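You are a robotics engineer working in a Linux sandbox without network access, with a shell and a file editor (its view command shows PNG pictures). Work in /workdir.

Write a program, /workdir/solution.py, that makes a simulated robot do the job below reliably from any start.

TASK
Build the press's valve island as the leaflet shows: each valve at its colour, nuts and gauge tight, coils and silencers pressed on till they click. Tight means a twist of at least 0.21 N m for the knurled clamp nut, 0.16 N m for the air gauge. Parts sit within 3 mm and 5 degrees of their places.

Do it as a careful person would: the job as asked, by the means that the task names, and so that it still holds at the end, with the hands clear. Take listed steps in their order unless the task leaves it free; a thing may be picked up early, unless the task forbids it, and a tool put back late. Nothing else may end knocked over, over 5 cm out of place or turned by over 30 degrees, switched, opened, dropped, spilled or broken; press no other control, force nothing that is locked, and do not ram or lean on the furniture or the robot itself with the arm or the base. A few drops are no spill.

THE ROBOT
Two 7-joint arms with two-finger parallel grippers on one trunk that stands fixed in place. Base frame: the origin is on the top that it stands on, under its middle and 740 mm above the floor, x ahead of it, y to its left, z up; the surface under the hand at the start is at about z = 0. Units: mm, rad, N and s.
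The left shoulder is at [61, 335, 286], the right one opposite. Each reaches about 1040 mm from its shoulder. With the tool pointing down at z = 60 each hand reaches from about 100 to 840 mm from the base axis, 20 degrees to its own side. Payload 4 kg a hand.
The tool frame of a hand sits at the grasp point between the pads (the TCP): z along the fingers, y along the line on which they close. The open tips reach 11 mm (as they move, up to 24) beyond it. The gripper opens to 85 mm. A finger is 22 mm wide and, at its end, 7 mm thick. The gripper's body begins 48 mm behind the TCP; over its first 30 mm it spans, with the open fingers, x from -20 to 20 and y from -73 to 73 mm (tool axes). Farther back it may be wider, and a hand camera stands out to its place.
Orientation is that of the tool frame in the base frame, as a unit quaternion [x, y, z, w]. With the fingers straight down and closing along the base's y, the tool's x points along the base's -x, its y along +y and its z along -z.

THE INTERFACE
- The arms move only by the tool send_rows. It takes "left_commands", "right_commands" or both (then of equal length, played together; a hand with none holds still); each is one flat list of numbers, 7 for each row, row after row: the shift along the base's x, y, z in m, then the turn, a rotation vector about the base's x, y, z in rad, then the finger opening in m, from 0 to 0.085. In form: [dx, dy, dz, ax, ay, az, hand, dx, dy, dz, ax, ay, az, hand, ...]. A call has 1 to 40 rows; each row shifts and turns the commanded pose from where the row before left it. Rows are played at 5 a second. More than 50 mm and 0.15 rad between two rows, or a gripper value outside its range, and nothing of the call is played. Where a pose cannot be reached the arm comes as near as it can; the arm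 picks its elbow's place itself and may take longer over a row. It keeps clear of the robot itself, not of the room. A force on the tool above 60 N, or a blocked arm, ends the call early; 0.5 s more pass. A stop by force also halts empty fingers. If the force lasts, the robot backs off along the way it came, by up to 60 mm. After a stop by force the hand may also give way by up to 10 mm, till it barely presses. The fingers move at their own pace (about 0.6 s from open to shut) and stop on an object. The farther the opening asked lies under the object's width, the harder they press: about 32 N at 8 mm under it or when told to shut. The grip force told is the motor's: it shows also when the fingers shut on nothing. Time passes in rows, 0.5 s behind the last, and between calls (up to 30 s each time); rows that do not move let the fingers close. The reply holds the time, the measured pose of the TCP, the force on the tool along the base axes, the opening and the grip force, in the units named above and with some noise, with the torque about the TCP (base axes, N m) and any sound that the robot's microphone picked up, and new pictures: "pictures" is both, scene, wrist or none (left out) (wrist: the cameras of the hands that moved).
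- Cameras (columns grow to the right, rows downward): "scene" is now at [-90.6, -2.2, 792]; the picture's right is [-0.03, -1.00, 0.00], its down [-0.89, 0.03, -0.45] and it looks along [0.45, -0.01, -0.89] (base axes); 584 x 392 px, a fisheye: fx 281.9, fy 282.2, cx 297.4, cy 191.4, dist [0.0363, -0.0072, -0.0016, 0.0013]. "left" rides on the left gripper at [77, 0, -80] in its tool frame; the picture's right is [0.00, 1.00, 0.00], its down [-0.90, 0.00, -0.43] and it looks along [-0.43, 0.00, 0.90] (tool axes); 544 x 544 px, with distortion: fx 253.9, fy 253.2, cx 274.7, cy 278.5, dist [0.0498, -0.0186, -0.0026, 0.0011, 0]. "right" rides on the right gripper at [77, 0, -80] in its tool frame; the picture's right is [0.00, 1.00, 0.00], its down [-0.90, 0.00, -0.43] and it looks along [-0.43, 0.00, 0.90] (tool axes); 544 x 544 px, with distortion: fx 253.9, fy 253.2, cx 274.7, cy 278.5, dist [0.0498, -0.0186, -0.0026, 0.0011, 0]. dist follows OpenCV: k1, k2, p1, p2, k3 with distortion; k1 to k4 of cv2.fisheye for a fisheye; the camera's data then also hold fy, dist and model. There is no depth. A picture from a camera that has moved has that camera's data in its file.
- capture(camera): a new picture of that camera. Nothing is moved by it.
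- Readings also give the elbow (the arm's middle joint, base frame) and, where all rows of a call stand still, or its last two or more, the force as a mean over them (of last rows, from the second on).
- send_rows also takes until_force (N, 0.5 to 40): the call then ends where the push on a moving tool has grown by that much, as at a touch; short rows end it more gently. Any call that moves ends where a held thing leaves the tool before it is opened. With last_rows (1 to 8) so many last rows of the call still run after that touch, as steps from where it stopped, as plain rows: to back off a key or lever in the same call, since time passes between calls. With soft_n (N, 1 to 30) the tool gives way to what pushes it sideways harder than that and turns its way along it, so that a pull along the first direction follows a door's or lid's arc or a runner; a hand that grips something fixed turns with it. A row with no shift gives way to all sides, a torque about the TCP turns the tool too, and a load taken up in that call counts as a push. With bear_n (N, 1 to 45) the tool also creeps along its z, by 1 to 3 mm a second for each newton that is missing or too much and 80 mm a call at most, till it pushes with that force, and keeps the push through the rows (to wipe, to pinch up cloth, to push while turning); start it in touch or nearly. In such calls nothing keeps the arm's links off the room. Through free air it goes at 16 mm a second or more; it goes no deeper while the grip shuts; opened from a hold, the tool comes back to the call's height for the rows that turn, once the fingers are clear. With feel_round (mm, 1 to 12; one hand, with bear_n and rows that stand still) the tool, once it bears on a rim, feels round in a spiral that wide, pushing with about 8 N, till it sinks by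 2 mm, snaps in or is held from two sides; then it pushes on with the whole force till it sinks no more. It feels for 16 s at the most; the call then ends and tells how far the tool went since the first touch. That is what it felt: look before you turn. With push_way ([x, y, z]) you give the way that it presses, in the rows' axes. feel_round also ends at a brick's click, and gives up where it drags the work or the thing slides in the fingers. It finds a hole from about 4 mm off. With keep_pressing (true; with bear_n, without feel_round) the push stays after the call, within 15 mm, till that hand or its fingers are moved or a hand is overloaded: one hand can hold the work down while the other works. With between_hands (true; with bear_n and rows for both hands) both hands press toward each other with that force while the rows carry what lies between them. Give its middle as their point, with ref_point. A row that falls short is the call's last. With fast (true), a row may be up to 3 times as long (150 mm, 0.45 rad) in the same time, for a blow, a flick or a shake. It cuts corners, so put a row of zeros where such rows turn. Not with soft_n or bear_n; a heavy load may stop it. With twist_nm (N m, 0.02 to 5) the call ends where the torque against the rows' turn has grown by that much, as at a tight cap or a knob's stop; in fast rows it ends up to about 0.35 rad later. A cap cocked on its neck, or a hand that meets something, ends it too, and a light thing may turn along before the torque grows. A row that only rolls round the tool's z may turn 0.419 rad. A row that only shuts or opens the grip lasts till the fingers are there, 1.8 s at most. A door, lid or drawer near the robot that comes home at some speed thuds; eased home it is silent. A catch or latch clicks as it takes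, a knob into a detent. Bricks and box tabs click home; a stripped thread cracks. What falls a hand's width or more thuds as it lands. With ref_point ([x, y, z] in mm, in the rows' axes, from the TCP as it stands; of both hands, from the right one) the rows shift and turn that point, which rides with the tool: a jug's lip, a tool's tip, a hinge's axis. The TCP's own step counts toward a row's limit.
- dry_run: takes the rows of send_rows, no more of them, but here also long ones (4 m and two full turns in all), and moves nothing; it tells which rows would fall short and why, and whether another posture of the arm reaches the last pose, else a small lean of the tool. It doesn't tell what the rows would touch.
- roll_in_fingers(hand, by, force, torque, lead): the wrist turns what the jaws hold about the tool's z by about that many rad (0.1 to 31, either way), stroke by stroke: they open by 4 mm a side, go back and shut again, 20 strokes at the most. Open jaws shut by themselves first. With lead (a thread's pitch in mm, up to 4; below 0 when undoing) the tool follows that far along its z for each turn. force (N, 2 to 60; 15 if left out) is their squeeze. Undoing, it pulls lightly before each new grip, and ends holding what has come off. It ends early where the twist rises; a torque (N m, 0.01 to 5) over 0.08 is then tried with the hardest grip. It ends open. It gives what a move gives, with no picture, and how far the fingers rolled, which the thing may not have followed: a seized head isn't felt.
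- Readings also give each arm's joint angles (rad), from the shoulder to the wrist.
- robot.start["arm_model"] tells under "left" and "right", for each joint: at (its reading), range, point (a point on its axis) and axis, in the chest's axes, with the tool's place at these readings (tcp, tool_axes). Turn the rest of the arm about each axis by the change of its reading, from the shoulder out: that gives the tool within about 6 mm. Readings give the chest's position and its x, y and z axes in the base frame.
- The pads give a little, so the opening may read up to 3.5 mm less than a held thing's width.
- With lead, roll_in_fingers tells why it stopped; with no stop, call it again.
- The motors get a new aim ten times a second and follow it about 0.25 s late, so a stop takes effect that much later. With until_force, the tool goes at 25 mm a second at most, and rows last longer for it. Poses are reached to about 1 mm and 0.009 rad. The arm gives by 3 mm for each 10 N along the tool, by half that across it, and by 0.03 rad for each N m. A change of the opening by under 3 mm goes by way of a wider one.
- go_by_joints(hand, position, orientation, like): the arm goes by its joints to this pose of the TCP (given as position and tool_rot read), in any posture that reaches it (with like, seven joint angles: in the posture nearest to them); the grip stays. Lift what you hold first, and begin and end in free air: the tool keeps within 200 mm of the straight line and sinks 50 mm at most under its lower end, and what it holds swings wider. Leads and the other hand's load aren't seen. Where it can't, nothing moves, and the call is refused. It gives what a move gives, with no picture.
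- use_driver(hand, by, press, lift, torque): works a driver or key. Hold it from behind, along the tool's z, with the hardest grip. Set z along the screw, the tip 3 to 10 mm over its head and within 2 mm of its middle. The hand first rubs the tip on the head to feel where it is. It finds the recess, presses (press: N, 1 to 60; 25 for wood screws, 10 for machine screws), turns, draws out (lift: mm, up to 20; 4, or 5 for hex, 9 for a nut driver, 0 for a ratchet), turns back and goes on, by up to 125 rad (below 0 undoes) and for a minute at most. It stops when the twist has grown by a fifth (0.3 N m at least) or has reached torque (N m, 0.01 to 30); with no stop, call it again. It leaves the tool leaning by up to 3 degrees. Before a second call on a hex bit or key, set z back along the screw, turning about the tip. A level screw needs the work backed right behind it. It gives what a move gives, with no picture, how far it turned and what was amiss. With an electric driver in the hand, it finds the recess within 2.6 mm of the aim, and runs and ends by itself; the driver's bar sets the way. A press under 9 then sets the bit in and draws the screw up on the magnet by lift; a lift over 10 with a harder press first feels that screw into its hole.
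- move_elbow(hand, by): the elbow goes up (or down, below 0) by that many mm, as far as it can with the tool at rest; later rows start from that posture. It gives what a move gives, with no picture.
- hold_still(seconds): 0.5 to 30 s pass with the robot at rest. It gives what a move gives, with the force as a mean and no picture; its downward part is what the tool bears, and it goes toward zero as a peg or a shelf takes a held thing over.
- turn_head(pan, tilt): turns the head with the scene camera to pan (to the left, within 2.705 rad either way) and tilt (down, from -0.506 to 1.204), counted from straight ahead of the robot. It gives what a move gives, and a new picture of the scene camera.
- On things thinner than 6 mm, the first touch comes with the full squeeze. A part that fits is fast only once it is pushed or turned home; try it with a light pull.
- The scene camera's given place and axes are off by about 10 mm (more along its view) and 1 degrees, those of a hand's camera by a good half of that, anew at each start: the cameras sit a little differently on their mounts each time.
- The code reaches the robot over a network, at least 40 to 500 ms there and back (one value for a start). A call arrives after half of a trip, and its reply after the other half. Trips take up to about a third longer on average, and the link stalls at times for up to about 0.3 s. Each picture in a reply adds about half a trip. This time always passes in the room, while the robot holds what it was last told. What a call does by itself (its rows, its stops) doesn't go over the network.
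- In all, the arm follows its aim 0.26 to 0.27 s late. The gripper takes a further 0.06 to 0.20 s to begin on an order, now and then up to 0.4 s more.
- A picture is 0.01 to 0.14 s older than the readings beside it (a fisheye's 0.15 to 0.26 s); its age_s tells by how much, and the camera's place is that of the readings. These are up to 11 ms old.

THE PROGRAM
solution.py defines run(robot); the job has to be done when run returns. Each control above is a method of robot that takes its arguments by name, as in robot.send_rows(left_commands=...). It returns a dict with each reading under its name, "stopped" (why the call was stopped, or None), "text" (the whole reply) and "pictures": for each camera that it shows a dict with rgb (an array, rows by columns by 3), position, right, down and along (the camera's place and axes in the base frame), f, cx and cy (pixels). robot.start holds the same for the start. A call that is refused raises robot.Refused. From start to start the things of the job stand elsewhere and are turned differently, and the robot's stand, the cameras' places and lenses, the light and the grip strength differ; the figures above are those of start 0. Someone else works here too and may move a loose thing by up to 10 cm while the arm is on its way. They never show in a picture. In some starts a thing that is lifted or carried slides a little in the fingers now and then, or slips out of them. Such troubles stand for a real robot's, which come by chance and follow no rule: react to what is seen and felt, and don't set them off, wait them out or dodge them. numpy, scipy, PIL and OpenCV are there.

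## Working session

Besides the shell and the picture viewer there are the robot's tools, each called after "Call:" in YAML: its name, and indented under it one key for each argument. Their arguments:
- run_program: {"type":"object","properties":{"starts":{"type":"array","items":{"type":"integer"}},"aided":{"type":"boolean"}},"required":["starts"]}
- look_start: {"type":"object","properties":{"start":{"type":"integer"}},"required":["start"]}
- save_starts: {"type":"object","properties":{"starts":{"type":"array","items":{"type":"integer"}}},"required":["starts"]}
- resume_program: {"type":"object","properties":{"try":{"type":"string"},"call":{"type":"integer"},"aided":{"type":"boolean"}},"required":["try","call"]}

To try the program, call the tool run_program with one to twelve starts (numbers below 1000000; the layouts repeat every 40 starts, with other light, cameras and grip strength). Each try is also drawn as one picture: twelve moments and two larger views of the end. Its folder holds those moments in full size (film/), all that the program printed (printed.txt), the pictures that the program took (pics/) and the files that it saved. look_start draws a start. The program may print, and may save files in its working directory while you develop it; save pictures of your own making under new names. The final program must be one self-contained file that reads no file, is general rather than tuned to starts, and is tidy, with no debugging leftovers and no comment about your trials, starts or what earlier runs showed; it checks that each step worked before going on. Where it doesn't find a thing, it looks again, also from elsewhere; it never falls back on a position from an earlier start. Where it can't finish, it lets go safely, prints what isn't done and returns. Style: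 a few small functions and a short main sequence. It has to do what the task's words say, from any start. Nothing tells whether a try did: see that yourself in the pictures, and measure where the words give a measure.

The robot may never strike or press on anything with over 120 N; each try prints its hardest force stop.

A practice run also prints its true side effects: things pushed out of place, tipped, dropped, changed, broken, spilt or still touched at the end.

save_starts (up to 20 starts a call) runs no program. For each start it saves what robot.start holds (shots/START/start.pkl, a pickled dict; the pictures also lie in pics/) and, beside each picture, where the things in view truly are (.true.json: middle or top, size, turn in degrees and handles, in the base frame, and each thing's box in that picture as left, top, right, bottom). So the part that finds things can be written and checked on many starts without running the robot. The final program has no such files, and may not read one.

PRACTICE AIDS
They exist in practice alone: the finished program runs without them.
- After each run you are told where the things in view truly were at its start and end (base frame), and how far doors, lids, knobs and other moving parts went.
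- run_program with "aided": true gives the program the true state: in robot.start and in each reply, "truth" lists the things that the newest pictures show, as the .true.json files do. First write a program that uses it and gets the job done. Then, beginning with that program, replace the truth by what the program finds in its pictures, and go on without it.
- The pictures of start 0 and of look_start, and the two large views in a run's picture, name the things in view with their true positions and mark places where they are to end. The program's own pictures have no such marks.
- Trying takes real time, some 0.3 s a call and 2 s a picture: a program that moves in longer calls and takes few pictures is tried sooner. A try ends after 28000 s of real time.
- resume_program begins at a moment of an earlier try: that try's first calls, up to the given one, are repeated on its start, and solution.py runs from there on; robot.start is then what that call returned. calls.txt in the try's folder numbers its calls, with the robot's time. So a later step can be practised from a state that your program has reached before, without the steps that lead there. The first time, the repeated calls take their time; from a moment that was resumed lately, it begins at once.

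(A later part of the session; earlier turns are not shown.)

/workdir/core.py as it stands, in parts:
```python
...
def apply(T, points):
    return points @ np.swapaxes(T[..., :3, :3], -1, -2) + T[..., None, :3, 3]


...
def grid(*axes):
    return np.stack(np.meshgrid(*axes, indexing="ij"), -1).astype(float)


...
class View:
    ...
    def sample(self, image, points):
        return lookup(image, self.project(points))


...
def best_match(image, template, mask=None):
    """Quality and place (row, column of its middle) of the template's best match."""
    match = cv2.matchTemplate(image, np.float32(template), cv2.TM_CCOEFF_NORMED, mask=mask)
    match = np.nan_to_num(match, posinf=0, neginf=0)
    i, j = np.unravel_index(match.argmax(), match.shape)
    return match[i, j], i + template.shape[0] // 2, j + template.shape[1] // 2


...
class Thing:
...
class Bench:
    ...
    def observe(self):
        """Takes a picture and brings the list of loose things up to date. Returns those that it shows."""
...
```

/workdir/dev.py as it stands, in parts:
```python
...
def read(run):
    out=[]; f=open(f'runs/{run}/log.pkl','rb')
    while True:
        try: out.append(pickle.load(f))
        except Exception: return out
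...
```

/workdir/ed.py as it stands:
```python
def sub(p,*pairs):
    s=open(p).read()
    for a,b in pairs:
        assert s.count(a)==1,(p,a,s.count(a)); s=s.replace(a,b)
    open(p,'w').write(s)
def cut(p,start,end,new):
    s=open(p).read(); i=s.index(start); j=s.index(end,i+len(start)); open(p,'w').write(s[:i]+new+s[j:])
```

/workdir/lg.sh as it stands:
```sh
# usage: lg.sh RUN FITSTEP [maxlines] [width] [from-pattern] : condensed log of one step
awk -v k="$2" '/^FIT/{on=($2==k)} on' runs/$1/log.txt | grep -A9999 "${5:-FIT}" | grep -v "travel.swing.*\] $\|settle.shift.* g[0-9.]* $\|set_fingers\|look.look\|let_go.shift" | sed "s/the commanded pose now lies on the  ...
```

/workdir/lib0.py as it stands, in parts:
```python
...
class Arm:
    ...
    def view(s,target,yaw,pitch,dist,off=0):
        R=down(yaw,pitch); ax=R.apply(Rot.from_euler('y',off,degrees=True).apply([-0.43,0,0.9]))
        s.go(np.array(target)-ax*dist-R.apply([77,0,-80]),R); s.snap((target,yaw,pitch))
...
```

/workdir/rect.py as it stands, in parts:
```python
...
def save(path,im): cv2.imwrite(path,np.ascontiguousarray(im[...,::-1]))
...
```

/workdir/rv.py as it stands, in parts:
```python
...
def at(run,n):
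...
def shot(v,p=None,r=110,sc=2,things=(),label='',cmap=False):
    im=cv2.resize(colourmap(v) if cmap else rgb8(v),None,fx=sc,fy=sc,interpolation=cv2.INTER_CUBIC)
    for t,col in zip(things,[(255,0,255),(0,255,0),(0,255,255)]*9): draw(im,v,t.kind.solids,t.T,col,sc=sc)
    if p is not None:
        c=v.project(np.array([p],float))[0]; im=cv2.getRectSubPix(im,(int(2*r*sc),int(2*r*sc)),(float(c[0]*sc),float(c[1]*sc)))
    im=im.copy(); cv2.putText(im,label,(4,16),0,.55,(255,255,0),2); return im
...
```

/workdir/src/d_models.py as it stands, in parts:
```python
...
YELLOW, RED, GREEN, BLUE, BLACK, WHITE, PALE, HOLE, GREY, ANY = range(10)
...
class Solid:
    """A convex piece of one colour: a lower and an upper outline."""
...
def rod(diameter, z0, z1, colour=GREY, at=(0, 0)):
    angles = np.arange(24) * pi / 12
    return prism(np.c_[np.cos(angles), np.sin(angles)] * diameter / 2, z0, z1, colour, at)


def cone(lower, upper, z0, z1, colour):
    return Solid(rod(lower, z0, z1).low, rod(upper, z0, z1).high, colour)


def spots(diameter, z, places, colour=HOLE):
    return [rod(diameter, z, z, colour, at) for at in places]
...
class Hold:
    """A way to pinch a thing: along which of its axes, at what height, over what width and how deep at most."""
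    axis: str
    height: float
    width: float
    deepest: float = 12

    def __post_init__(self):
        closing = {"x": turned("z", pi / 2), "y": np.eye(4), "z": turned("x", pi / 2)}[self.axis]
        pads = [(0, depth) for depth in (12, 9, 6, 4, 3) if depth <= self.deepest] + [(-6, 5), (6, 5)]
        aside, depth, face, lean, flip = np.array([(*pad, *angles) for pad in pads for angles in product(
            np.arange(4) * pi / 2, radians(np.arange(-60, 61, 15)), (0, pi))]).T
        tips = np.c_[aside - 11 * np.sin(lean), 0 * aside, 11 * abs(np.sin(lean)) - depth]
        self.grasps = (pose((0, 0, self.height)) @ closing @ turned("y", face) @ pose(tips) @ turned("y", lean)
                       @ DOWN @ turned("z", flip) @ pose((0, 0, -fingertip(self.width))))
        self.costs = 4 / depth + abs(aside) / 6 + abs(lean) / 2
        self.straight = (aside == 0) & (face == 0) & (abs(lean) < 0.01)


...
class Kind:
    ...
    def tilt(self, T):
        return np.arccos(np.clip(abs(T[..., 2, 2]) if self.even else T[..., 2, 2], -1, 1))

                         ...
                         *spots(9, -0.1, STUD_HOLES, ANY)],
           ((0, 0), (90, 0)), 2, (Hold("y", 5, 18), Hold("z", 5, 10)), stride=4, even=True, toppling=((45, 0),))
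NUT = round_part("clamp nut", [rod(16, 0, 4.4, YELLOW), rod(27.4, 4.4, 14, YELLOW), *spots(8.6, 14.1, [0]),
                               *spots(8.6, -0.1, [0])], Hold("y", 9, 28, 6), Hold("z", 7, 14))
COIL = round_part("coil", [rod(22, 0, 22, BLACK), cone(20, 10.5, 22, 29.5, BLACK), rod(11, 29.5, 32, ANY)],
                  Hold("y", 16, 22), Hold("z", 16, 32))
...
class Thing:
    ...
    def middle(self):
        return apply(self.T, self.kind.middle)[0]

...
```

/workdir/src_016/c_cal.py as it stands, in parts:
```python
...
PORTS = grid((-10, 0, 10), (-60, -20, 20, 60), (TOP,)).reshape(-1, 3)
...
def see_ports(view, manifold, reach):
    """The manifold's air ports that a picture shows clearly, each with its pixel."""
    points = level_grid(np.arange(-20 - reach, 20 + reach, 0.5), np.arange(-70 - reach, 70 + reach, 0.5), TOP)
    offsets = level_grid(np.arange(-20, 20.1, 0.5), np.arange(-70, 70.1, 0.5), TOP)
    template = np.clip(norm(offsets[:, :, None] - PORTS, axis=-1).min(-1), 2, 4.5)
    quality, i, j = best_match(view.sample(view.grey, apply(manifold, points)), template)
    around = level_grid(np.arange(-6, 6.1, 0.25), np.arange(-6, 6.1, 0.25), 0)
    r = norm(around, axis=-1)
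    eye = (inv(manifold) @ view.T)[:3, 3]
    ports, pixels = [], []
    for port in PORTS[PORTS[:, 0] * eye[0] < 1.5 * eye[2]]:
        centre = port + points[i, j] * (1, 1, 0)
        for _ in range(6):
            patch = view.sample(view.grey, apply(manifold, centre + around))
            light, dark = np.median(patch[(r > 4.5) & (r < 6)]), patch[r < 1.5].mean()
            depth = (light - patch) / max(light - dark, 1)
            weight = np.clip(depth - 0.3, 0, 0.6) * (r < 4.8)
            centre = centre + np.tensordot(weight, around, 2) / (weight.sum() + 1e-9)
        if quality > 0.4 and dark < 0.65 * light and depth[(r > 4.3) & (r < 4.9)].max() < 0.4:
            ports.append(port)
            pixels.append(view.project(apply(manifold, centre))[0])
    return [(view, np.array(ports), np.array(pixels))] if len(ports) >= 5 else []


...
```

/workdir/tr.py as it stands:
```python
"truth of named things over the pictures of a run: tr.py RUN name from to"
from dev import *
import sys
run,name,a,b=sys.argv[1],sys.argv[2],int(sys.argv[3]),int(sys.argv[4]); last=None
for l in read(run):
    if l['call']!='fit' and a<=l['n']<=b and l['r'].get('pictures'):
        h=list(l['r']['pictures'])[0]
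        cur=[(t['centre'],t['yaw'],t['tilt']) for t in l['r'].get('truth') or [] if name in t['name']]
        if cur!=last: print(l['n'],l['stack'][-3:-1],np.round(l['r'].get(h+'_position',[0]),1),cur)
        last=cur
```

```bash
cd /workdir; sh lg.sh 017_start2 15 70 170; sh lg.sh 017_start2 11 24 170; sh lg.sh 017_start9 11 20 170
```

```text
FIT 15 coil call 412 t 1570
 plan coil (257.7 -462.5 0.0 y0 t0) q0.98 right w 22 (260.8 -464.3 36.8 y-30 t-15)
 seen silencer 355,-320 t0 q0.74; coil 257,-460 t0 q1.00
 plan coil (257.7 -460.8 0.0 y0 t0) q1.00 right w 22 (260.8 -462.6 36.8 y-30 t-15)
 exam pick (255.8 -459.7 0.0 y0 t0) q0.73 moved [-1.8, 1.1, 0.0]
   #423 1601s r rise.shift n5  (258.1 -460.4 163.6 y-30 t-15) F[0, 0, 0] g11.8 ['heard: thud']
TROUBLE Slipped it slipped out of the fingers
 seen coil 103,-586 t89 q0.98
 plan coil (116.0 -576.5 11.0 y-140 t90) q0.98 right w 22 (100.0 -597.5 32.6 y26 t-47)
 seen coil 104,-586 t89 q0.84
 plan coil (117.3 -576.3 11.0 y-140 t90) q0.84 right w 22 (101.1 -597.2 32.6 y25 t-47)
 exam pick (117.3 -576.1 11.0 y-140 t90) q0.66 moved [0.2, 0.1, 0.0]
   #437 1638s r rise.shift n5  (100.6 -597.5 157.3 y26 t-47) F[0, 1, -1] g21.8 
 held (288.9 -60.0 124.9 y150 t0) q0.67 in hand [-8.1, -0.0, 23.0]
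   #441 1652s r settle.shift n6 until=5 (304.0 -75.2 128.7 y-45 t-45) F[0, 0, 1] g21.8 TOUCH
TROUBLE Blocked the hand met something
   #442 1653s r rise.shift n1  (305.4 -76.2 151.8 y-45 t-45) F[1, 0, -1] g21.8 
 held (289.7 -60.5 125.0 y150 t0) q0.66 in hand [-8.1, -0.0, 23.0]
   #448 1671s r set_down.shift n13 until=3 (429.8 -47.5 34.7 y90 t-45) F[0, 0, 0] g21.8 TOUCH
   #451 1674s r rise.shift n4  (429.3 -36.8 150.6 y90 t-45) F[0, -1, -1] g32.6 
 seen coil 430,-68 t180 q0.93
 plan coil (430.0 -68.6 32.0 y180 t-0) q0.93 right w 22 (430.0 -48.2 31.8 y90 t-45)
 seen coil 430,-69 t180 q1.00; silencer 354,-175 t89 q0.79
 plan coil (430.0 -69.8 32.0 y180 t-0) q1.00 right w 22 (430.0 -49.4 31.8 y90 t-45)
 exam pick (429.6 -70.8 32.0 y180 t-0) q0.84 moved [-0.4, -1.0, 0.0]
   #462 1703s r rise.shift n5  (428.1 -49.4 155.9 y90 t-45) F[1, 0, 0] g21.6 
TROUBLE Failed no hand can get there
 held (428.4 -69.6 154.5 y-180 t-0) q0.68 in hand [-2.3, -0.0, 26.2]
   #466 1722s r set_down.shift n13 until=3 (437.0 125.3 30.9 y120 t-45) F[0, 0, 0] g21.6 
   #469 1726s r rise.shift n4  (442.0 116.3 149.4 y120 t-45) F[0, 0, 1] g31.6 
 seen coil 430,130 t89 q0.91
 plan coil (421.9 144.4 11.0 y-59 t90) q0.91 right w 22 (430.1 119.3 32.6 y-45 t-47)
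 seen coil 430,130 t89 q0.78
 plan coil (422.0 144.3 11.0 y-59 t90) q0.78 right w 22 (430.3 119.2 32.6 y-45 t-47)
 exam pick (423.0 143.9 11.0 y-60 t90) q0.69 moved [0.9, -0.5, -0.0]
   #480 1762s r rise.shift n5  (431.6 117.9 157.0 y-45 t-47) F[0, 0, 0] g21.4 
 held (289.1 -59.9 124.6 y135 t0) q0.47 in hand [9.2, 0.0, 23.1]
   #483 1777s r settle.shift n6 until=5 (309.3 -71.0 128.9 y150 t-45) F[0, -1, 2] g21.4 TOUCH
TROUBLE Blocked the hand met something
   #484 1778s r rise.shift n1  (308.2 -73.5 150.7 y150 t-45) F[1, 0, 0] g21.4 
 held (288.5 -61.8 124.5 y135 t0) q0.50 in hand [9.3, 0.0, 23.1]
   #488 1791s r set_down.shift n14 until=3 (441.7 85.3 35.2 y120 t-45) F[0, -1, 1] g21.4 TOUCH
   #491 1795s r rise.shift n4  (446.7 77.5 151.5 y120 t-45) F[0, 0, 0] g32.4 
 seen coil 431,105 t180 q0.97
 plan coil (431.2 106.0 32.0 y180 t-0) q0.97 right w 22 (441.3 88.4 31.8 y120 t-45)
 seen coil 431,106 t180 q1.00
 plan coil (431.3 106.1 32.0 y180 t-0) q1.00 right w 22 (428.0 118.6 38.0 y105 t-30)
 exam pick (430.4 107.4 32.0 y180 t-0) q0.87 moved [-1.0, 1.3, 0.0]
   #502 1826s r rise.shift n5  (427.4 118.0 161.0 y105 t-30) F[0, 0, 0] g22.0 
TROUBLE Failed no hand can get there
 held (430.8 105.5 154.2 y180 t-0) q0.77 in hand [-0.0, -0.0, 26.3]
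   REFUSED go_by_joints it found no way there; nothing moved
TROUBLE Blocked the robot refused: it found no way there; nothing moved
 held (224.9 -38.6 327.9 y-178 t-30) q0.80 in hand [0.0, -0.0, 26.3]
   REFUSED go_by_joints it found no way there; nothing moved
TROUBLE Blocked the robot refused: it found no way there; nothing moved
 held (224.9 -38.5 327.9 y-178 t-30) q0.82 in hand [0.1, -0.1, 26.3]
   #509 1856s r set_down.shift n14 until=3 (448.7 155.6 25.8 y60 t-60) F[0, 0, 0] g22.0 TOUCH
   #512 1860s r rise.shift n4  (441.4 142.6 145.4 y60 t-60) F[0, 0, 0] g31.8 
 seen coil 459,165 t89 q0.93
 plan coil (468.4 178.8 11.0 y-123 t90) q0.93 right w 22 (453.1 155.5 26.9 y57 t-60)
 seen coil 460,166 t89 q0.82
 plan coil (469.3 179.5 11.0 y-124 t90) q0.82 right w 22 (453.7 156.2 26.9 y56 t-60)
 exam pick (468.6 179.0 11.0 y-124 t90) q0.58 moved [-0.7, -0.5, -0.0]
   #523 1895s r rise.shift n5  (452.9 154.3 152.8 y56 t-60) F[1, 0, 0] g21.5 
 held (289.1 -59.9 124.7 y150 t0) q0.78 in hand [-7.9, -0.0, 18.6]
   #526 1906s r settle.shift n6 until=5 (302.6 -68.1 131.3 y-30 t-30) F[0, -1, 0] g21.5 TOUCH
TROUBLE Blocked the hand met something
   #527 1906s r rise.shift n1  (302.1 -67.6 152.3 y-30 t-30) F[0, -1, 0] g21.5 
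 held (288.5 -59.9 124.2 y150 t0) q0.79 in hand [-7.9, -0.0, 18.6]
FIT 11 clamp nut call 299 t 1082
 plan clamp nut (566.3 -326.7 0.1 y0 t0) q0.98 right w 28 (565.4 -330.0 29.5 y-105 t-15)
 seen nut 566,-325 t0 q0.95
 plan clamp nut (566.2 -325.8 0.1 y0 t0) q0.95 right w 28 (565.3 -329.1 29.5 y-105 t-15)
 exam pick (566.7 -325.5 0.1 y0 t0) q0.97 moved [0.5, 0.2, 0.0]
   #309 1125s r rise.shift n5  (565.3 -328.7 154.7 y-105 t-15) F[0, 1, 0] g27.7 
 held (260.4 -99.9 121.5 y150 t0) q1.00 in hand [3.0, -0.1, 25.8]
   #316 1138s r push_home.shift n13 until=4 (263.8 -96.9 127.5 y45 t-15) F[0, 0, 0] g26.9 TOUCH
   #317 1148s r insert.push_home n3 bear_=8 feel_=3 (262.2 -99.1 122.1 y45 t-15) F[-1, 1, 0] g26.9 ['the right : [-1.5, -2.2, -5.1]']
 held (259.5 -101.5 89.3 y150 t0) q1.00 in hand [3.0, -0.1, 25.9]
   #321 1153s r rise.shift n1  (265.5 -95.9 151.5 y45 t-15) F[0, 1, -1] g38.0 
 onseat [-0.1, 0.1, 6.9]
TROUBLE Failed it does not sit right
   #328 1200s r screw_home.screw n0 by=10.0  (261.3 -99.7 115.9 y-153 t-0) F[1, 0, -1] g41.9 ['fingers rolled: 10.001', 'strokes: 4']
   #329 1248s r screw_home.screw n0 by=10.0  (261.1 -99.9 113.5 y174 t-0) F[0, 0, 0] g41.9 ['fingers rolled: 10.001', 'strokes: 4']
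   #330 1305s r screw_home.screw n0 by=10.0  (260.5 -100.0 110.9 y-38 t-1) F[0, 0, 0] g41.9 ['fingers rolled: 10.001', 'strokes: 5']
   #332 1350s r screw_home.screw n0 by=10.0  (261.3 -99.6 110.7 y-101 t-0) F[1, 0, 0] g42.0  torque asked for['fingers rolled: 7.941', 'strokes: 5']
   #334 1353s r rise.shift n2  (261.2 -99.7 150.1 y-101 t-0) F[0, -1, 0] g38.5 
 onseat [0.2, -0.0, -0.1]
FIT 11 clamp nut call 355 t 1304
 plan clamp nut (367.7 -480.9 0.1 y0 t0) q0.90 right w 28 (371.0 -481.8 29.5 y-15 t-15)
 seen nut 367,-481 t0 q0.91; silencer 271,-447 t89 q0.70
 plan clamp nut (367.6 -481.3 0.1 y0 t0) q0.91 right w 28 (370.9 -482.2 29.5 y-15 t-15)
 exam pick (367.2 -481.3 0.1 y0 t0) q1.00 moved [-0.3, 0.0, 0.0]
   #362 1340s r rise.shift n5  (371.3 -481.3 154.5 y-15 t-15) F[0, 0, -1] g27.0 
 held (211.0 -299.8 125.2 y30 t0) q1.00 in hand [1.9, -0.0, 22.6]
   #367 1351s r push_home.shift n13 until=4 (214.7 -299.2 120.8 y14 t-15) F[1, -1, 0] g27.0 TOUCH
 held (210.8 -300.1 91.2 y29 t0) q1.00 in hand [2.0, -0.0, 22.7]
   #371 1357s r rise.shift n1  (219.3 -299.1 151.3 y14 t-15) F[0, 0, -1] g38.4 
 onseat [-0.0, -0.1, 6.9]
TROUBLE Failed it does not sit right
   #385 1430s l screw_home.screw n0 by=10.0  (211.0 -299.8 117.1 y-123 t-1) F[-1, 0, 0] g41.9 ['fingers rolled: 10.001', 'strokes: 4']
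   #387 1487s l screw_home.screw n0 by=10.0  (210.5 -299.9 114.9 y24 t-1) F[-1, 0, 0] g41.9 ['fingers rolled: 10.001', 'strokes: 5']
   #388 1534s l screw_home.screw n0 by=10.0  (210.5 -300.4 113.1 y-9 t-1) F[0, 0, -1] g41.9 ['fingers rolled: 10.001', 'strokes: 5']
   #390 1587s l screw_home.screw n0 by=10.0  (210.9 -300.1 111.2 y44 t-1) F[-1, 0, 0] g42.1  torque asked for['fingers rolled: 8.395', 'strokes: 6']
   #392 1589s l rise.shift n2  (213.5 -297.9 150.1 y44 t-1) F[0, 0, -1] g38.3 
 onseat [0.1, -0.1, -0.9]
```

```bash
cd /workdir; python3 tr.py 017_start2 coil 423 600 | cut -c1-260 | head -30; sh lg.sh 017_start2 15 200 150 | sed -n 71,110p; python3 - <<'E'
from rv import *
ims=[]
ns=[l['n'] for l in read('017_start2') if l['call']!='fit' and l['r'].get('pictures') and 424<=l['n']<=527]
for n in ns[:20]:
    b,v=at('017_start2',n); a=b.arm
    c=[S.Thing(a.held.kind,a.T@a.held.T)] if a.held else [t for t in b.loose if t.kind is S.COIL]
    if not c: continue
    m=c[0].middle; r=int(8000/np.linalg.norm(m-v.T[:3,3]))
    ims.append(cv2.resize(shot(v,m,r=r,sc=150/r,things=c[:1],label=str(n)),(300,300)))
save('pics/m.png',mont(ims,5))
E
```

```text
427 ['observe', 'look'] [ 232.4 -485.9  259.7] [([289.0, 19.0, 90.0], 55.0, 0), ([289.0, 60.0, 90.0], -144.0, 0), ([290.0, -21.0, 90.0], -11.0, 0), ([112.0, -582.0, 11.0], -50.0, 90)]
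440 ['follow_held', 'look'] [304.4 -75.7 151.4] [([289.0, 19.0, 90.0], 55.0, 0), ([289.0, 60.0, 90.0], -144.0, 0), ([290.0, -21.0, 90.0], -11.0, 0), ([289.0, -60.0, 133.0], -157.0, 179)]
443 ['follow_held', 'look'] [305.3 -76.  151.5] [([289.0, 19.0, 90.0], 55.0, 0), ([289.0, 60.0, 90.0], -144.0, 0), ([290.0, -21.0, 90.0], -11.0, 0), ([289.0, -60.0, 133.0], -157.0, 178)]
452 ['observe', 'look'] [429.3 -36.9 150.1] [([289.0, 19.0, 90.0], 55.0, 0), ([289.0, 60.0, 90.0], -144.0, 0), ([290.0, -21.0, 90.0], -11.0, 0), ([430.0, -70.0, 16.0], -21.0, 180)]
463 ['follow_held', 'look'] [428.3 -49.5 155.5] [([289.0, 19.0, 90.0], 55.0, 0), ([289.0, 60.0, 90.0], -144.0, 0), ([290.0, -21.0, 90.0], -11.0, 0), ([428.0, -69.0, 139.0], -21.0, 180)]
470 ['observe', 'look'] [442.3 116.4 148.4] [([289.0, 19.0, 90.0], 55.0, 0), ([289.0, 60.0, 90.0], -144.0, 0), ([290.0, -21.0, 90.0], -11.0, 0), ([426.0, 137.0, 11.0], 31.0, 90)]
482 ['follow_held', 'look'] [308.8 -71.3 150.5] [([289.0, 19.0, 90.0], 55.0, 0), ([289.0, 60.0, 90.0], -144.0, 0), ([290.0, -21.0, 90.0], -11.0, 0), ([289.0, -59.0, 132.0], -137.0, 178)]
485 ['follow_held', 'look'] [308.3 -73.3 150.3] [([289.0, 19.0, 90.0], 55.0, 0), ([289.0, 60.0, 90.0], -144.0, 0), ([290.0, -21.0, 90.0], -11.0, 0), ([289.0, -61.0, 132.0], -136.0, 178)]
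492 ['observe', 'look'] [446.6  77.5 151.1] [([289.0, 19.0, 90.0], 55.0, 0), ([289.0, 60.0, 90.0], -144.0, 0), ([290.0, -21.0, 90.0], -11.0, 0), ([431.0, 106.0, 16.0], -167.0, 180)]
503 ['follow_held', 'look'] [427.4 118.2 160.9] [([289.0, 19.0, 90.0], 55.0, 0), ([289.0, 60.0, 90.0], -144.0, 0), ([290.0, -21.0, 90.0], -11.0, 0), ([431.0, 104.0, 138.0], -167.0, 179)]
505 ['follow_held', 'look'] [222.8 -30.8 340.3] [([289.0, 19.0, 90.0], 55.0, 0), ([289.0, 60.0, 90.0], -144.0, 0), ([290.0, -21.0, 90.0], -11.0, 0), ([223.0, -32.0, 313.0], -167.0, 150)]
513 ['observe', 'look'] [441.5 142.7 145.6] [([289.0, 19.0, 90.0], 55.0, 0), ([289.0, 60.0, 90.0], -144.0, 0), ([290.0, -21.0, 90.0], -11.0, 0), ([465.0, 173.0, 11.0], 146.0, 90)]
525 ['follow_held', 'look'] [303.  -67.9 152.9] [([289.0, 19.0, 90.0], 55.0, 0), ([289.0, 60.0, 90.0], -144.0, 0), ([290.0, -21.0, 90.0], -11.0, 0), ([289.0, -60.0, 132.0], 21.0, 179)]
528 ['follow_held', 'look'] [302.4 -68.  152.4] [([289.0, 19.0, 90.0], 55.0, 0), ([289.0, 60.0, 90.0], -144.0, 0), ([290.0, -21.0, 90.0], -11.0, 0), ([288.0, -60.0, 131.0], 20.0, 179)]
535 ['observe', 'look'] [441.1 -49.2 150.7] [([289.0, 19.0, 90.0], 55.0, 0), ([289.0, 60.0, 90.0], -144.0, 0), ([290.0, -21.0, 90.0], -11.0, 0), ([431.0, -70.0, 16.0], 111.0, 180)]
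546 ['follow_held', 'look'] [437.8 -56.4 161. ] [([289.0, 19.0, 90.0], 55.0, 0), ([289.0, 60.0, 90.0], -144.0, 0), ([290.0, -21.0, 90.0], -11.0, 0), ([431.0, -69.0, 139.0], 110.0, 179)]
553 ['observe', 'look'] [445.9 111.1 151.3] [([289.0, 19.0, 90.0], 55.0, 0), ([289.0, 60.0, 90.0], -144.0, 0), ([290.0, -21.0, 90.0], -11.0, 0), ([433.0, 137.0, 11.0], -151.0, 90)]
565 ['follow_held', 'look'] [310.  -65.7 167.3] [([289.0, 19.0, 90.0], 55.0, 0), ([289.0, 60.0, 90.0], -144.0, 0), ([290.0, -21.0, 90.0], -11.0, 0), ([289.0, -60.0, 147.0], 31.0, 179)]
568 ['follow_held', 'look'] [309.4 -65.8 167.6] [([289.0, 19.0, 90.0], 55.0, 0), ([289.0, 60.0, 90.0], -144.0, 0), ([290.0, -21.0, 90.0], -11.0, 0), ([289.0, -60.0, 147.0], 30.0, 179)]
575 ['observe', 'look'] [419.9 156.  151.2] [([289.0, 19.0, 90.0], 55.0, 0), ([289.0, 60.0, 90.0], -144.0, 0), ([290.0, -21.0, 90.0], -11.0, 0), ([433.0, 134.0, 11.0], 31.0, 89)]
590 ['follow_held', 'look'] [310.8 -65.6 153.2] [([289.0, 19.0, 90.0], 55.0, 0), ([289.0, 60.0, 90.0], -144.0, 0), ([290.0, -21.0, 90.0], -11.0, 0), ([289.0, -60.0, 140.0], -60.0, 1)]
594 ['follow_held', 'look'] [310.4 -65.9 103.5] [([289.0, 19.0, 90.0], 55.0, 0), ([289.0, 60.0, 90.0], -144.0, 0), ([290.0, -21.0, 90.0], -11.0, 0), ([288.0, -60.0, 90.0], -60.0, 0)]
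   #531 1920s r set_down.shift n13 until=3 (438.9 -55.7 37.4 y60 t-30) F[1, 0, 1] g21.5 TOUCH
   #534 1924s r rise.shift n4  (441.1 -49.2 150.8 y60 t-30) F[-1, 0, 0] g32.6 
 seen coil 431,-69 t180 q0.96
 plan coil (431.3 -69.3 32.0 y180 t-0) q0.96 right w 22 (437.8 -58.2 38.0 y60 t-30)
 seen coil 430,-70 t180 q1.00; silencer 354,-175 t89 q0.76
 plan coil (430.8 -70.3 32.0 y180 t-0) q1.00 right w 22 (437.3 -59.1 38.0 y60 t-30)
 exam pick (431.2 -68.5 32.0 y180 t-0) q0.80 moved [0.4, 1.7, 0.0]
   #545 1951s r rise.shift n5  (437.7 -56.1 161.5 y60 t-30) F[-1, -1, 0] g21.6 
TROUBLE Failed no hand can get there
 held (430.5 -69.3 154.3 y-180 t-9) q0.66 in hand [0.5, 0.0, 25.7]
   #549 1970s r set_down.shift n14 until=3 (440.6 122.3 29.3 y120 t-52) F[0, 0, 0] g21.6 TOUCH
   #552 1974s r rise.shift n4  (445.9 111.0 151.8 y120 t-51) F[0, 0, 0] g32.3 
 seen coil 437,129 t89 q0.97
 plan coil (429.0 143.7 11.0 y-60 t90) q0.97 right w 22 (445.0 116.2 31.3 y120 t-45)
 seen coil 437,130 t89 q0.78
 plan coil (429.0 144.0 11.0 y-60 t90) q0.78 right w 22 (443.6 119.0 33.0 y120 t-30)
 exam pick (428.7 144.2 11.0 y-60 t90) q0.55 moved [-0.5, 0.1, 0.0]
   #563 2002s r rise.shift n5  (443.8 119.8 158.8 y120 t-30) F[0, 0, 0] g21.4 
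 held (288.9 -60.2 138.5 y165 t0) q0.48 in hand [0.1, -0.0, 25.3]
   #566 2014s r settle.shift n8 until=5 (309.8 -65.4 130.2 y-15 t-60) F[0, 0, 1] g21.4 TOUCH
TROUBLE Blocked the hand met something
   #567 2015s r rise.shift n2  (309.4 -65.8 167.9 y-14 t-60) F[0, -1, 1] g21.4 
 held (288.4 -59.8 138.8 y165 t0) q0.44 in hand [0.1, -0.0, 25.3]
   #571 2034s r set_down.shift n14 until=3 (422.9 151.8 32.6 y-60 t-30) F[0, 0, 1] g21.4 
   #574 2038s r rise.shift n4  (419.8 155.8 151.6 y-60 t-30) F[0, 0, 0] g31.9 
 seen coil 429,141 t89 q0.90
 plan coil (437.2 127.3 11.0 y120 t90) q0.90 right w 22 (422.6 152.2 33.0 y120 t-30)
 seen 
 plan coil (437.2 127.3 11.0 y120 t90) q0.90 right w 22 (422.6 152.2 33.0 y120 t-30)
 seen coil 433,133 t89 q0.85
 plan coil (425.3 147.5 11.0 y-60 t90) q0.85 right w 22 (439.9 122.5 33.0 y-60 t-30)
 exam pick (425.8 147.5 11.0 y-60 t90) q0.94 moved [0.4, -0.1, -0.0]
   #587 2086s r rise.shift n5  (440.7 123.9 158.2 y-60 t-30) F[1, 0, 0] g21.7 
 held (289.1 -59.7 125.1 y165 t0) q0.97 in hand [0.8, -0.0, 25.5]
   #593 2108s r push_home.shift n19 until=4 (310.4 -65.9 103.5 y165 t-60) F[0, 0, -1] g21.7 TOUCH['heard: snap']
 held (288.6 -60.1 75.5 y165 t0) q0.86 in hand [0.8, -0.1, 25.5]
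   #597 2113s r rise.shift n2  (323.1 -68.4 146.8 y165 t-60) F[-1, 0, 0] g32.4 
 onseat [0.0, -0.2, 0.7]
```

View /workdir/pics/m.png

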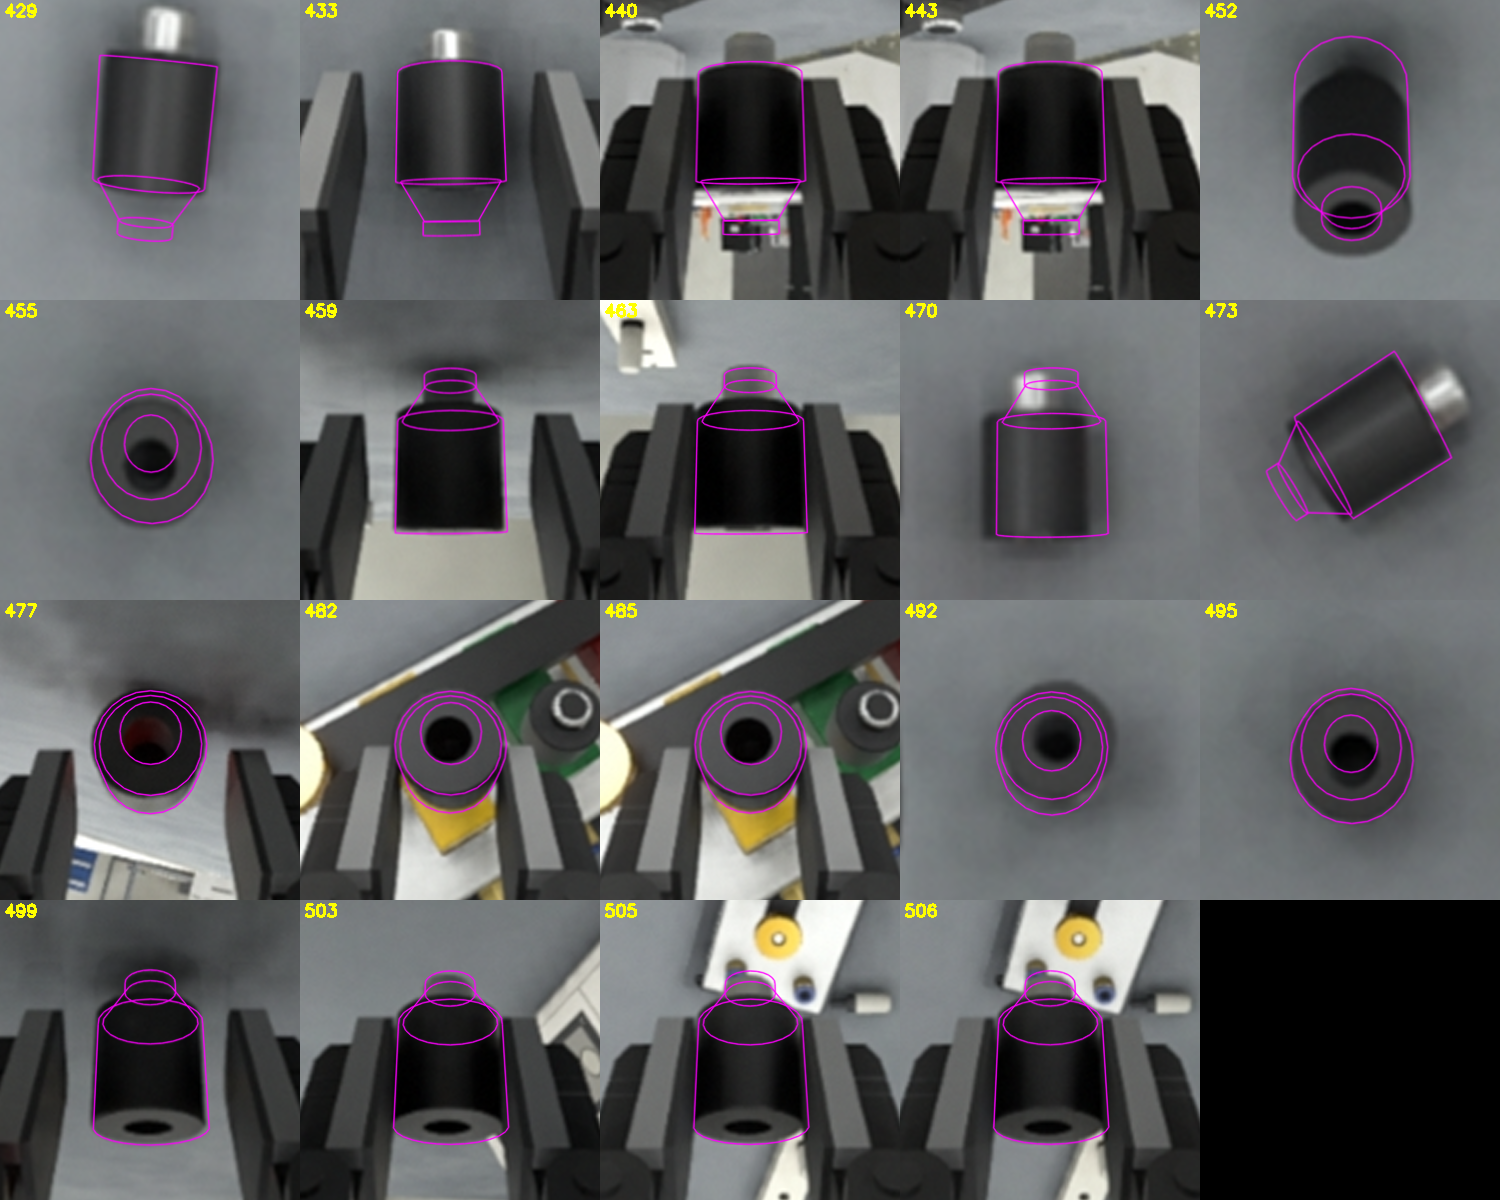

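```bash
cd /workdir; python3 - <<'E'
from ed import *
sub('src/d_models.py',('[rod(22, 0, 22, BLACK), cone(20, 10.5, 22, 29.5, BLACK), rod(11, 29.5, 32, ANY)]','[rod(22, 0, 24, BLACK), rod(10.6, 24.1, 32, PALE)]'),
('''def cone(lower, upper, z0, z1, colour):
    return Solid(rod(lower, z0, z1).low, rod(upper, z0, z1).high, colour)


''',''),
('''    """A way to pinch a thing: along which of its axes, at what height, over what width and how deep at most."""''',
'''    """A way to pinch a thing: along which of its axes, at what height and over what width.

    The fingertips go at most deepest beyond a point that lies short of the thing's axis."""'''),
('''    deepest: float = 12
''','''    deepest: float = 12
    short: float = 0
'''),
('11 * abs(np.sin(lean)) - depth]','11 * abs(np.sin(lean)) - depth + self.short]'),
('Hold("z", 5, 10))','Hold("z", 5, 10, 3, 6))'))
sub('src/c_cal.py',('''    template = np.clip(norm(offsets[:, :, None] - PORTS, axis=-1).min(-1), 2, 4.5)
    quality, i, j = best_match(view.sample(view.grey, apply(manifold, points)), template)
''','''    image, patterns = view.sample(view.grey, apply(manifold, points)), PORTS * [[(s, s, 1)] for s in (0.95, 1, 1.05)]
    quality, i, j, scale = max((*best_match(image, norm(offsets[:, :, None] - pattern, axis=-1).min(-1).clip(2, 4.5)), s)
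                               for s, pattern in zip((0.95, 1, 1.05), patterns))
'''))
cut('src/c_cal.py','''    image, patterns =''','''    around = level_grid''','''    image, matches = view.sample(view.grey, apply(manifold, points)), []
    for scale in grid((0.95, 1, 1.05), (1,))[:, 0, [0, 0, 1]]:
        template = norm(offsets[:, :, None] - PORTS * scale, axis=-1).min(-1).clip(2, 4.5)
        matches.append((*best_match(image, template), scale))
    quality, i, j, scale = max(matches, key=lambda match: match[0])
''')
sub('src/c_cal.py',('for scale in grid((0.95, 1, 1.05), (1,))[:, 0, [0, 0, 1]]:','for scale in ((0.95, 0.95, 1), (1, 1, 1), (1.05, 1.05, 1)):'),
('centre = port + points[i, j] * (1, 1, 0)','centre = port * scale + points[i, j] * (1, 1, 0)'))
E
sh build.sh; python3 t28.py '01[67]_start[0-3]' coil seat 12 15; python3 - <<'E'
from rv import *
for n in (427,429,452,455,470,473,492,495,513,516,553,556,575):
    try: b,v=at('017_start2',n)
    except Exception as e: continue
    b.loose=[t for t in b.loose if t.kind is not S.COIL]
    r=[t for t in b.observe()]; tr=[t for t in v.truth if 'coil' in t['name'] and t['centre'][2]<40]
    print(n,[(t.kind.name,t.middle.round().tolist(),round(np.degrees(t.kind.tilt(t.T))),round(t.quality,2)) for t in r if tr and np.linalg.norm(t.middle-tr[0]['centre'])<40],tr and (tr[0]['centre'],tr[0]['tilt']))
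E
```

```text
016_start0 346 q0.81 -0.1 (0.0) | 371 q0.79 -0.5 (0.0) | 397 q0.78 -1.5 (0.0) | 421 q0.72 0.4 (0.0) | 460 q0.67 0.1 (0.0) | 494 q0.66 1.5 (0.0) | 528 q0.63 0.1 (0.0) | 564 q0.73 0.6 (0.0) | 597 q0.63 -0.2 (0.0)
016_start1 
016_start2 
016_start3 346 q0.78 -0.2 (1.4210854715202004e-14) | 370 q0.73 -0.6 (1.4210854715202004e-14) | 387 q0.88 1.2 (1.4210854715202004e-14) | 423 q0.69 -0.6 (1.4210854715202004e-14)
017_start1 
017_start2 369 q0.76 0.4 (2.842170943040401e-14) | 389 q0.82 -0.6 (2.842170943040401e-14) | 412 q0.82 -1.7 (2.842170943040401e-14) | 601 q0.54 -1.1 (2.842170943040401e-14)
427 [('coil', [110.0, -581.0, 11.0], 90, np.float64(0.95))] ([112.0, -582.0, 11.0], 90)
429 [('coil', [111.0, -582.0, 11.0], 90, np.float64(0.9))] ([112.0, -582.0, 11.0], 90)
452 [('coil', [430.0, -69.0, 16.0], 180, np.float64(0.91))] ([430.0, -70.0, 16.0], 180)
455 [('coil', [430.0, -70.0, 16.0], 180, np.float64(1.0))] ([430.0, -70.0, 16.0], 180)
470 [('coil', [426.0, 137.0, 11.0], 90, np.float64(0.9))] ([426.0, 137.0, 11.0], 90)
473 [('coil', [426.0, 137.0, 11.0], 90, np.float64(0.92))] ([426.0, 137.0, 11.0], 90)
492 [('coil', [431.0, 106.0, 16.0], 180, np.float64(0.96))] ([431.0, 106.0, 16.0], 180)
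495 [('coil', [431.0, 106.0, 16.0], 180, np.float64(1.0))] ([431.0, 106.0, 16.0], 180)
513 [('coil', [464.0, 172.0, 11.0], 90, np.float64(0.96))] ([465.0, 173.0, 11.0], 90)
516 [('coil', [465.0, 173.0, 11.0], 90, np.float64(0.96))] ([465.0, 173.0, 11.0], 90)
553 [('coil', [433.0, 137.0, 11.0], 90, np.float64(0.96))] ([433.0, 137.0, 11.0], 90)
556 [('coil', [433.0, 137.0, 11.0], 90, np.float64(0.92))] ([433.0, 137.0, 11.0], 90)
575 [('coil', [433.0, 134.0, 11.0], 90, np.float64(0.94))] ([433.0, 134.0, 11.0], 89)
```

```bash
cd /workdir; sh lg.sh 017_start9 7 40 150 | cut -c1-150; sh lg.sh 017_start9 4 24 150; sh lg.sh 017_start17 17 36 150; grep -h "^FIT" runs/017_start17/log.txt | awk '{printf "%s:%s ", $2, $NF}'
```

```text
FIT 7 green valve call 231 t 823
 plan green valve (137.2 279.5 -0.0 y166 t0) q0.97 right w 56 (139.5 279.0 35.4 y-14 t-15)
   REFUSED go_by_joints it found no way there; nothing moved
TROUBLE Blocked the robot refused: it found no way there; nothing moved
 plan green valve (137.2 279.5 -0.0 y166 t0) q0.97 right w 56 (139.5 279.0 35.4 y-14 t-15)
   REFUSED go_by_joints it found no way there; nothing moved
TROUBLE Blocked the robot refused: it found no way there; nothing moved
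 plan green valve (137.2 279.5 -0.0 y166 t0) q0.97 right w 56 (139.5 279.0 35.4 y-14 t-15)
   REFUSED go_by_joints it found no way there; nothing moved
TROUBLE Blocked the robot refused: it found no way there; nothing moved
 plan green valve (137.2 279.5 -0.0 y166 t0) q0.97 right w 56 (147.5 277.0 27.0 y166 t-30)
 seen greenV 135,279 t0 q0.98
 plan green valve (135.5 279.3 -0.0 y166 t0) q0.98 right w 56 (137.9 278.7 35.4 y-14 t-15)
   REFUSED go_by_joints it found no way there; nothing moved
TROUBLE Blocked the robot refused: it found no way there; nothing moved
 plan green valve (135.5 279.3 -0.0 y166 t0) q0.98 right w 56 (148.8 276.0 27.0 y166 t-30)
 seen greenV 135,279 t0 q0.97
 plan green valve (135.7 279.3 -0.0 y166 t0) q0.97 right w 56 (148.9 276.0 27.0 y166 t-30)
 exam pick (135.8 279.2 -0.0 y166 t0) q0.94 moved [0.1, -0.1, 0.0]
   #255 897s r rise.shift n5  (149.6 274.2 153.9 y166 t-30) F[0, 0, -1] g55.8 
TROUBLE Failed no hand can get there
 held (136.4 277.8 127.1 y166 t0) q0.92 in hand [10.4, 0.0, 9.6]
   #259 912s r set_down.shift n13 until=3 (203.2 216.3 27.4 y-150 t-30) F[0, 0, -1] g55.8 
   #262 916s r rise.shift n4  (209.3 220.8 147.2 y-150 t-30) F[-1, 0, -1] g66.5 
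 seen greenV 191,210 t0 q0.96
 plan green valve (191.5 210.3 0.1 y-150 t0) q0.96 right w 56 (193.6 211.3 35.5 y30 t-15)
 seen greenV 191,210 t0 q0.94
 plan green valve (191.6 210.1 0.0 y-150 t0) q0.94 right w 56 (193.7 211.3 35.4 y30 t-15)
 exam pick (192.5 211.2 0.0 y-150 t0) q0.89 moved [0.8, 1.1, 0.0]
   #270 944s r rise.shift n5  (194.2 212.2 159.4 y30 t-15) F[0, 0, -1] g55.8 
 held (224.9 -219.8 124.9 y-90 t0) q0.86 in hand [0.1, -0.0, 12.2]
   #277 960s r push_home.shift n12 until=4 (224.5 -217.5 90.4 y90 t-15) F[0, 0, 1] g55.8 TOUCH
   #278 965s r insert.push_home n3 bear_=8 feel_=3 (224.8 -214.6 81.4 y90 t-16) F[1, -1, 1] g55.8 ['the right : [0.5, 2.9, -9.0]']
 held (224.8 -218.2 45.9 y-90 t1) q0.36 in hand [0.0, -0.1, 12.1]
   #282 972s r rise.shift n2  (223.9 -211.9 149.3 y90 t-16) F[-1, 0, -1] g66.2 
 onseat [-0.0, -0.0, -1.2]
FIT 4 throttle plate call 143 t 557
 plan throttle plate (61.5 69.8 0.1 y89 t0) q1.00 right w 22 (68.4 69.7 29.1 y-1 t-30)
 seen plate 61,70 t0 q1.00
 plan throttle plate (61.0 70.2 0.1 y89 t0) q1.00 right w 22 (67.9 70.0 29.1 y-1 t-30)
 exam pick (61.8 70.0 0.1 y89 t0) q0.92 moved [0.7, -0.1, 0.0]
   #152 587s r rise.shift n5  (67.5 71.3 155.2 y-2 t-30) F[0, 0, 0] g22.3 
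TROUBLE Failed no hand can get there
 held (60.7 71.7 125.5 y89 t0) q1.00 in hand [5.9, -0.1, 23.5]
   #156 606s r set_down.shift n13 until=3 (370.2 412.0 30.7 y-90 t-30) F[0, 0, -1] g22.3 
   #159 610s r rise.shift n4  (368.6 401.6 150.1 y-90 t-30) F[0, 0, 0] g31.8 
 seen plate 369,419 t0 q1.00
 plan throttle plate (369.8 419.3 0.1 y-0 t0) q1.00 left w 56 (369.8 419.3 22.4 y-0 t-0)
 seen plate 370,419 t0 q1.00
 plan throttle plate (370.1 420.0 0.1 y-0 t0) q1.00 left w 56 (370.1 420.0 22.4 y-0 t-0)
 exam pick (370.2 421.1 0.1 y1 t0) q0.00 moved [0.1, 1.1, 0.0]
TROUBLE Blocked it has been moved
   #169 649s l rise.shift n5  (371.3 419.0 146.4 y-0 t-0) F[0, 0, 0] g66.4 
 plan throttle plate (370.1 420.0 0.1 y-0 t0) q1.00 left w 56 (370.1 420.0 22.4 y180 t-0)
 seen plate 273,421 t0 q1.00
 plan throttle plate (273.7 421.2 0.1 y0 t0) q1.00 left w 56 (276.1 421.3 24.5 y0 t-15)
 seen plate 274,421 t0 q1.00
 plan throttle plate (274.1 421.1 0.1 y0 t0) q1.00 left w 56 (276.5 421.1 24.5 y0 t-15)
 exam pick (274.4 421.1 0.1 y-0 t0) q1.00 moved [0.3, 0.0, 0.0]
   #179 692s l rise.shift n5  (276.9 421.6 148.1 y0 t-15) F[-1, -1, 0] g56.0 
FIT 17 silencer call 448 t 1654
 plan silencer (377.4 -206.7 7.7 y-6 t90) q0.84 right w 16 (417.2 -211.1 29.0 y174 t-30)
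 seen silencer 400,-210 t89 q0.84
 plan silencer (376.9 -208.1 7.7 y-5 t90) q0.84 right w 16 (425.7 -212.2 28.3 y-5 t-45)
 exam pick (378.2 -208.5 7.7 y-4 t90) q0.64 moved [1.3, -0.2, 0.0]
   #462 1696s r rise.shift n5  (426.4 -210.5 155.5 y-4 t-45) F[1, 0, 0] g15.1 
 held (251.2 -107.6 116.8 y165 t3) q0.92 in hand [-9.1, -0.0, 38.3]
 held (251.2 -107.3 125.4 y165 t0) q0.87 in hand [-9.1, -0.0, 38.3]
   #471 1720s r push_home.shift n14 until=4 (273.1 -111.7 99.5 y165 t-48) F[0, 0, 1] g15.1 TOUCH
   #472 1733s r insert.push_home n3 bear_=18 feel_=3 (270.2 -113.6 81.8 y165 t-49) F[-1, -1, 1] g15.1 ['the right : [-3.2, -1.8, -17.8]', 'heard: snap
 held (252.7 -108.5 28.3 y164 t6) q0.84 in hand [-9.4, -0.0, 35.4]
   #474 1736s r rise.shift n4  (269.1 -113.6 180.5 y165 t-49) F[0, 1, 0] g15.1 ['heard: pop']
TROUBLE Failed no hand can get there
 held (251.4 -108.3 126.6 y165 t6) q0.80 in hand [-9.4, -0.0, 35.4]
   #478 1751s r set_down.shift n13 until=3 (475.6 -191.7 50.7 y135 t-56) F[-1, 0, -1] g15.1 
   #481 1755s r rise.shift n3  (487.0 -201.3 147.4 y136 t-56) F[-1, 0, 1] g26.0 
 seen silencer 472,-187 t89 q0.94
 plan silencer (458.6 -174.8 0.0 y135 t0) q0.50 right w 16 (458.6 -174.9 46.1 y120 t-0)
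 seen silencer 472,-188 t89 q0.95
 plan silencer (458.6 -174.8 0.0 y135 t0) q0.25 right w 16 (458.6 -174.9 46.1 y120 t-0)
 seen silencer 472,-188 t89 q0.97
 plan silencer (456.0 -171.7 7.7 y-46 t90) q0.97 right w 16 (487.7 -204.0 23.8 y134 t-60)
 exam pick (456.0 -171.9 7.7 y-45 t90) q0.62 moved [0.0, -0.1, 0.0]
   #494 1793s r rise.shift n5  (486.1 -204.8 150.2 y135 t-60) F[-1, -1, 0] g15.5 
   REFUSED go_by_joints it found no way there; nothing moved
TROUBLE Blocked the robot refused: it found no way there; nothing moved
 held (454.9 -173.0 132.8 y51 t-90) q0.74 in hand [-4.0, -0.0, 26.9]
   #498 1816s r set_down.shift n13 until=3 (475.9 -179.0 45.5 y-15 t-30) F[1, -1, 3] g15.5 
   #501 1820s r rise.shift n4  (481.5 -178.8 151.2 y-15 t-30) F[0, 0, 0] g25.9 
 seen silencer 460,-174 t0 q0.66
 plan silencer (460.1 -174.2 0.0 y165 t0) q0.66 right w 16 (460.0 -174.3 46.1 y-30 t-0)
 seen silencer 459,-175 t0 q0.94
 plan silencer (459.8 -175.0 0.0 y0 t0) q0.94 right w 16 (459.8 -175.0 46.1 y-30 t-0)
 exam pick (459.3 -173.9 0.0 y0 t0) q0.62 moved [-0.5, 1.1, 0.0]
   #509 1841s r rise.shift n5  (458.8 -175.0 173.2 y-30 t-0) F[1, 0, 1] g15.5 
 held (250.0 -107.3 124.9 y45 t0) q0.67 in hand [0.9, -0.0, 23.0]
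0:198 1:369 2:418 3:490 4:538 5:663 6:712 7:759 8:811 9:856 10:900 11:1099 12:1339 12:1389 13:1440 14:1489 15:1548 16:1608 17:1654 
```

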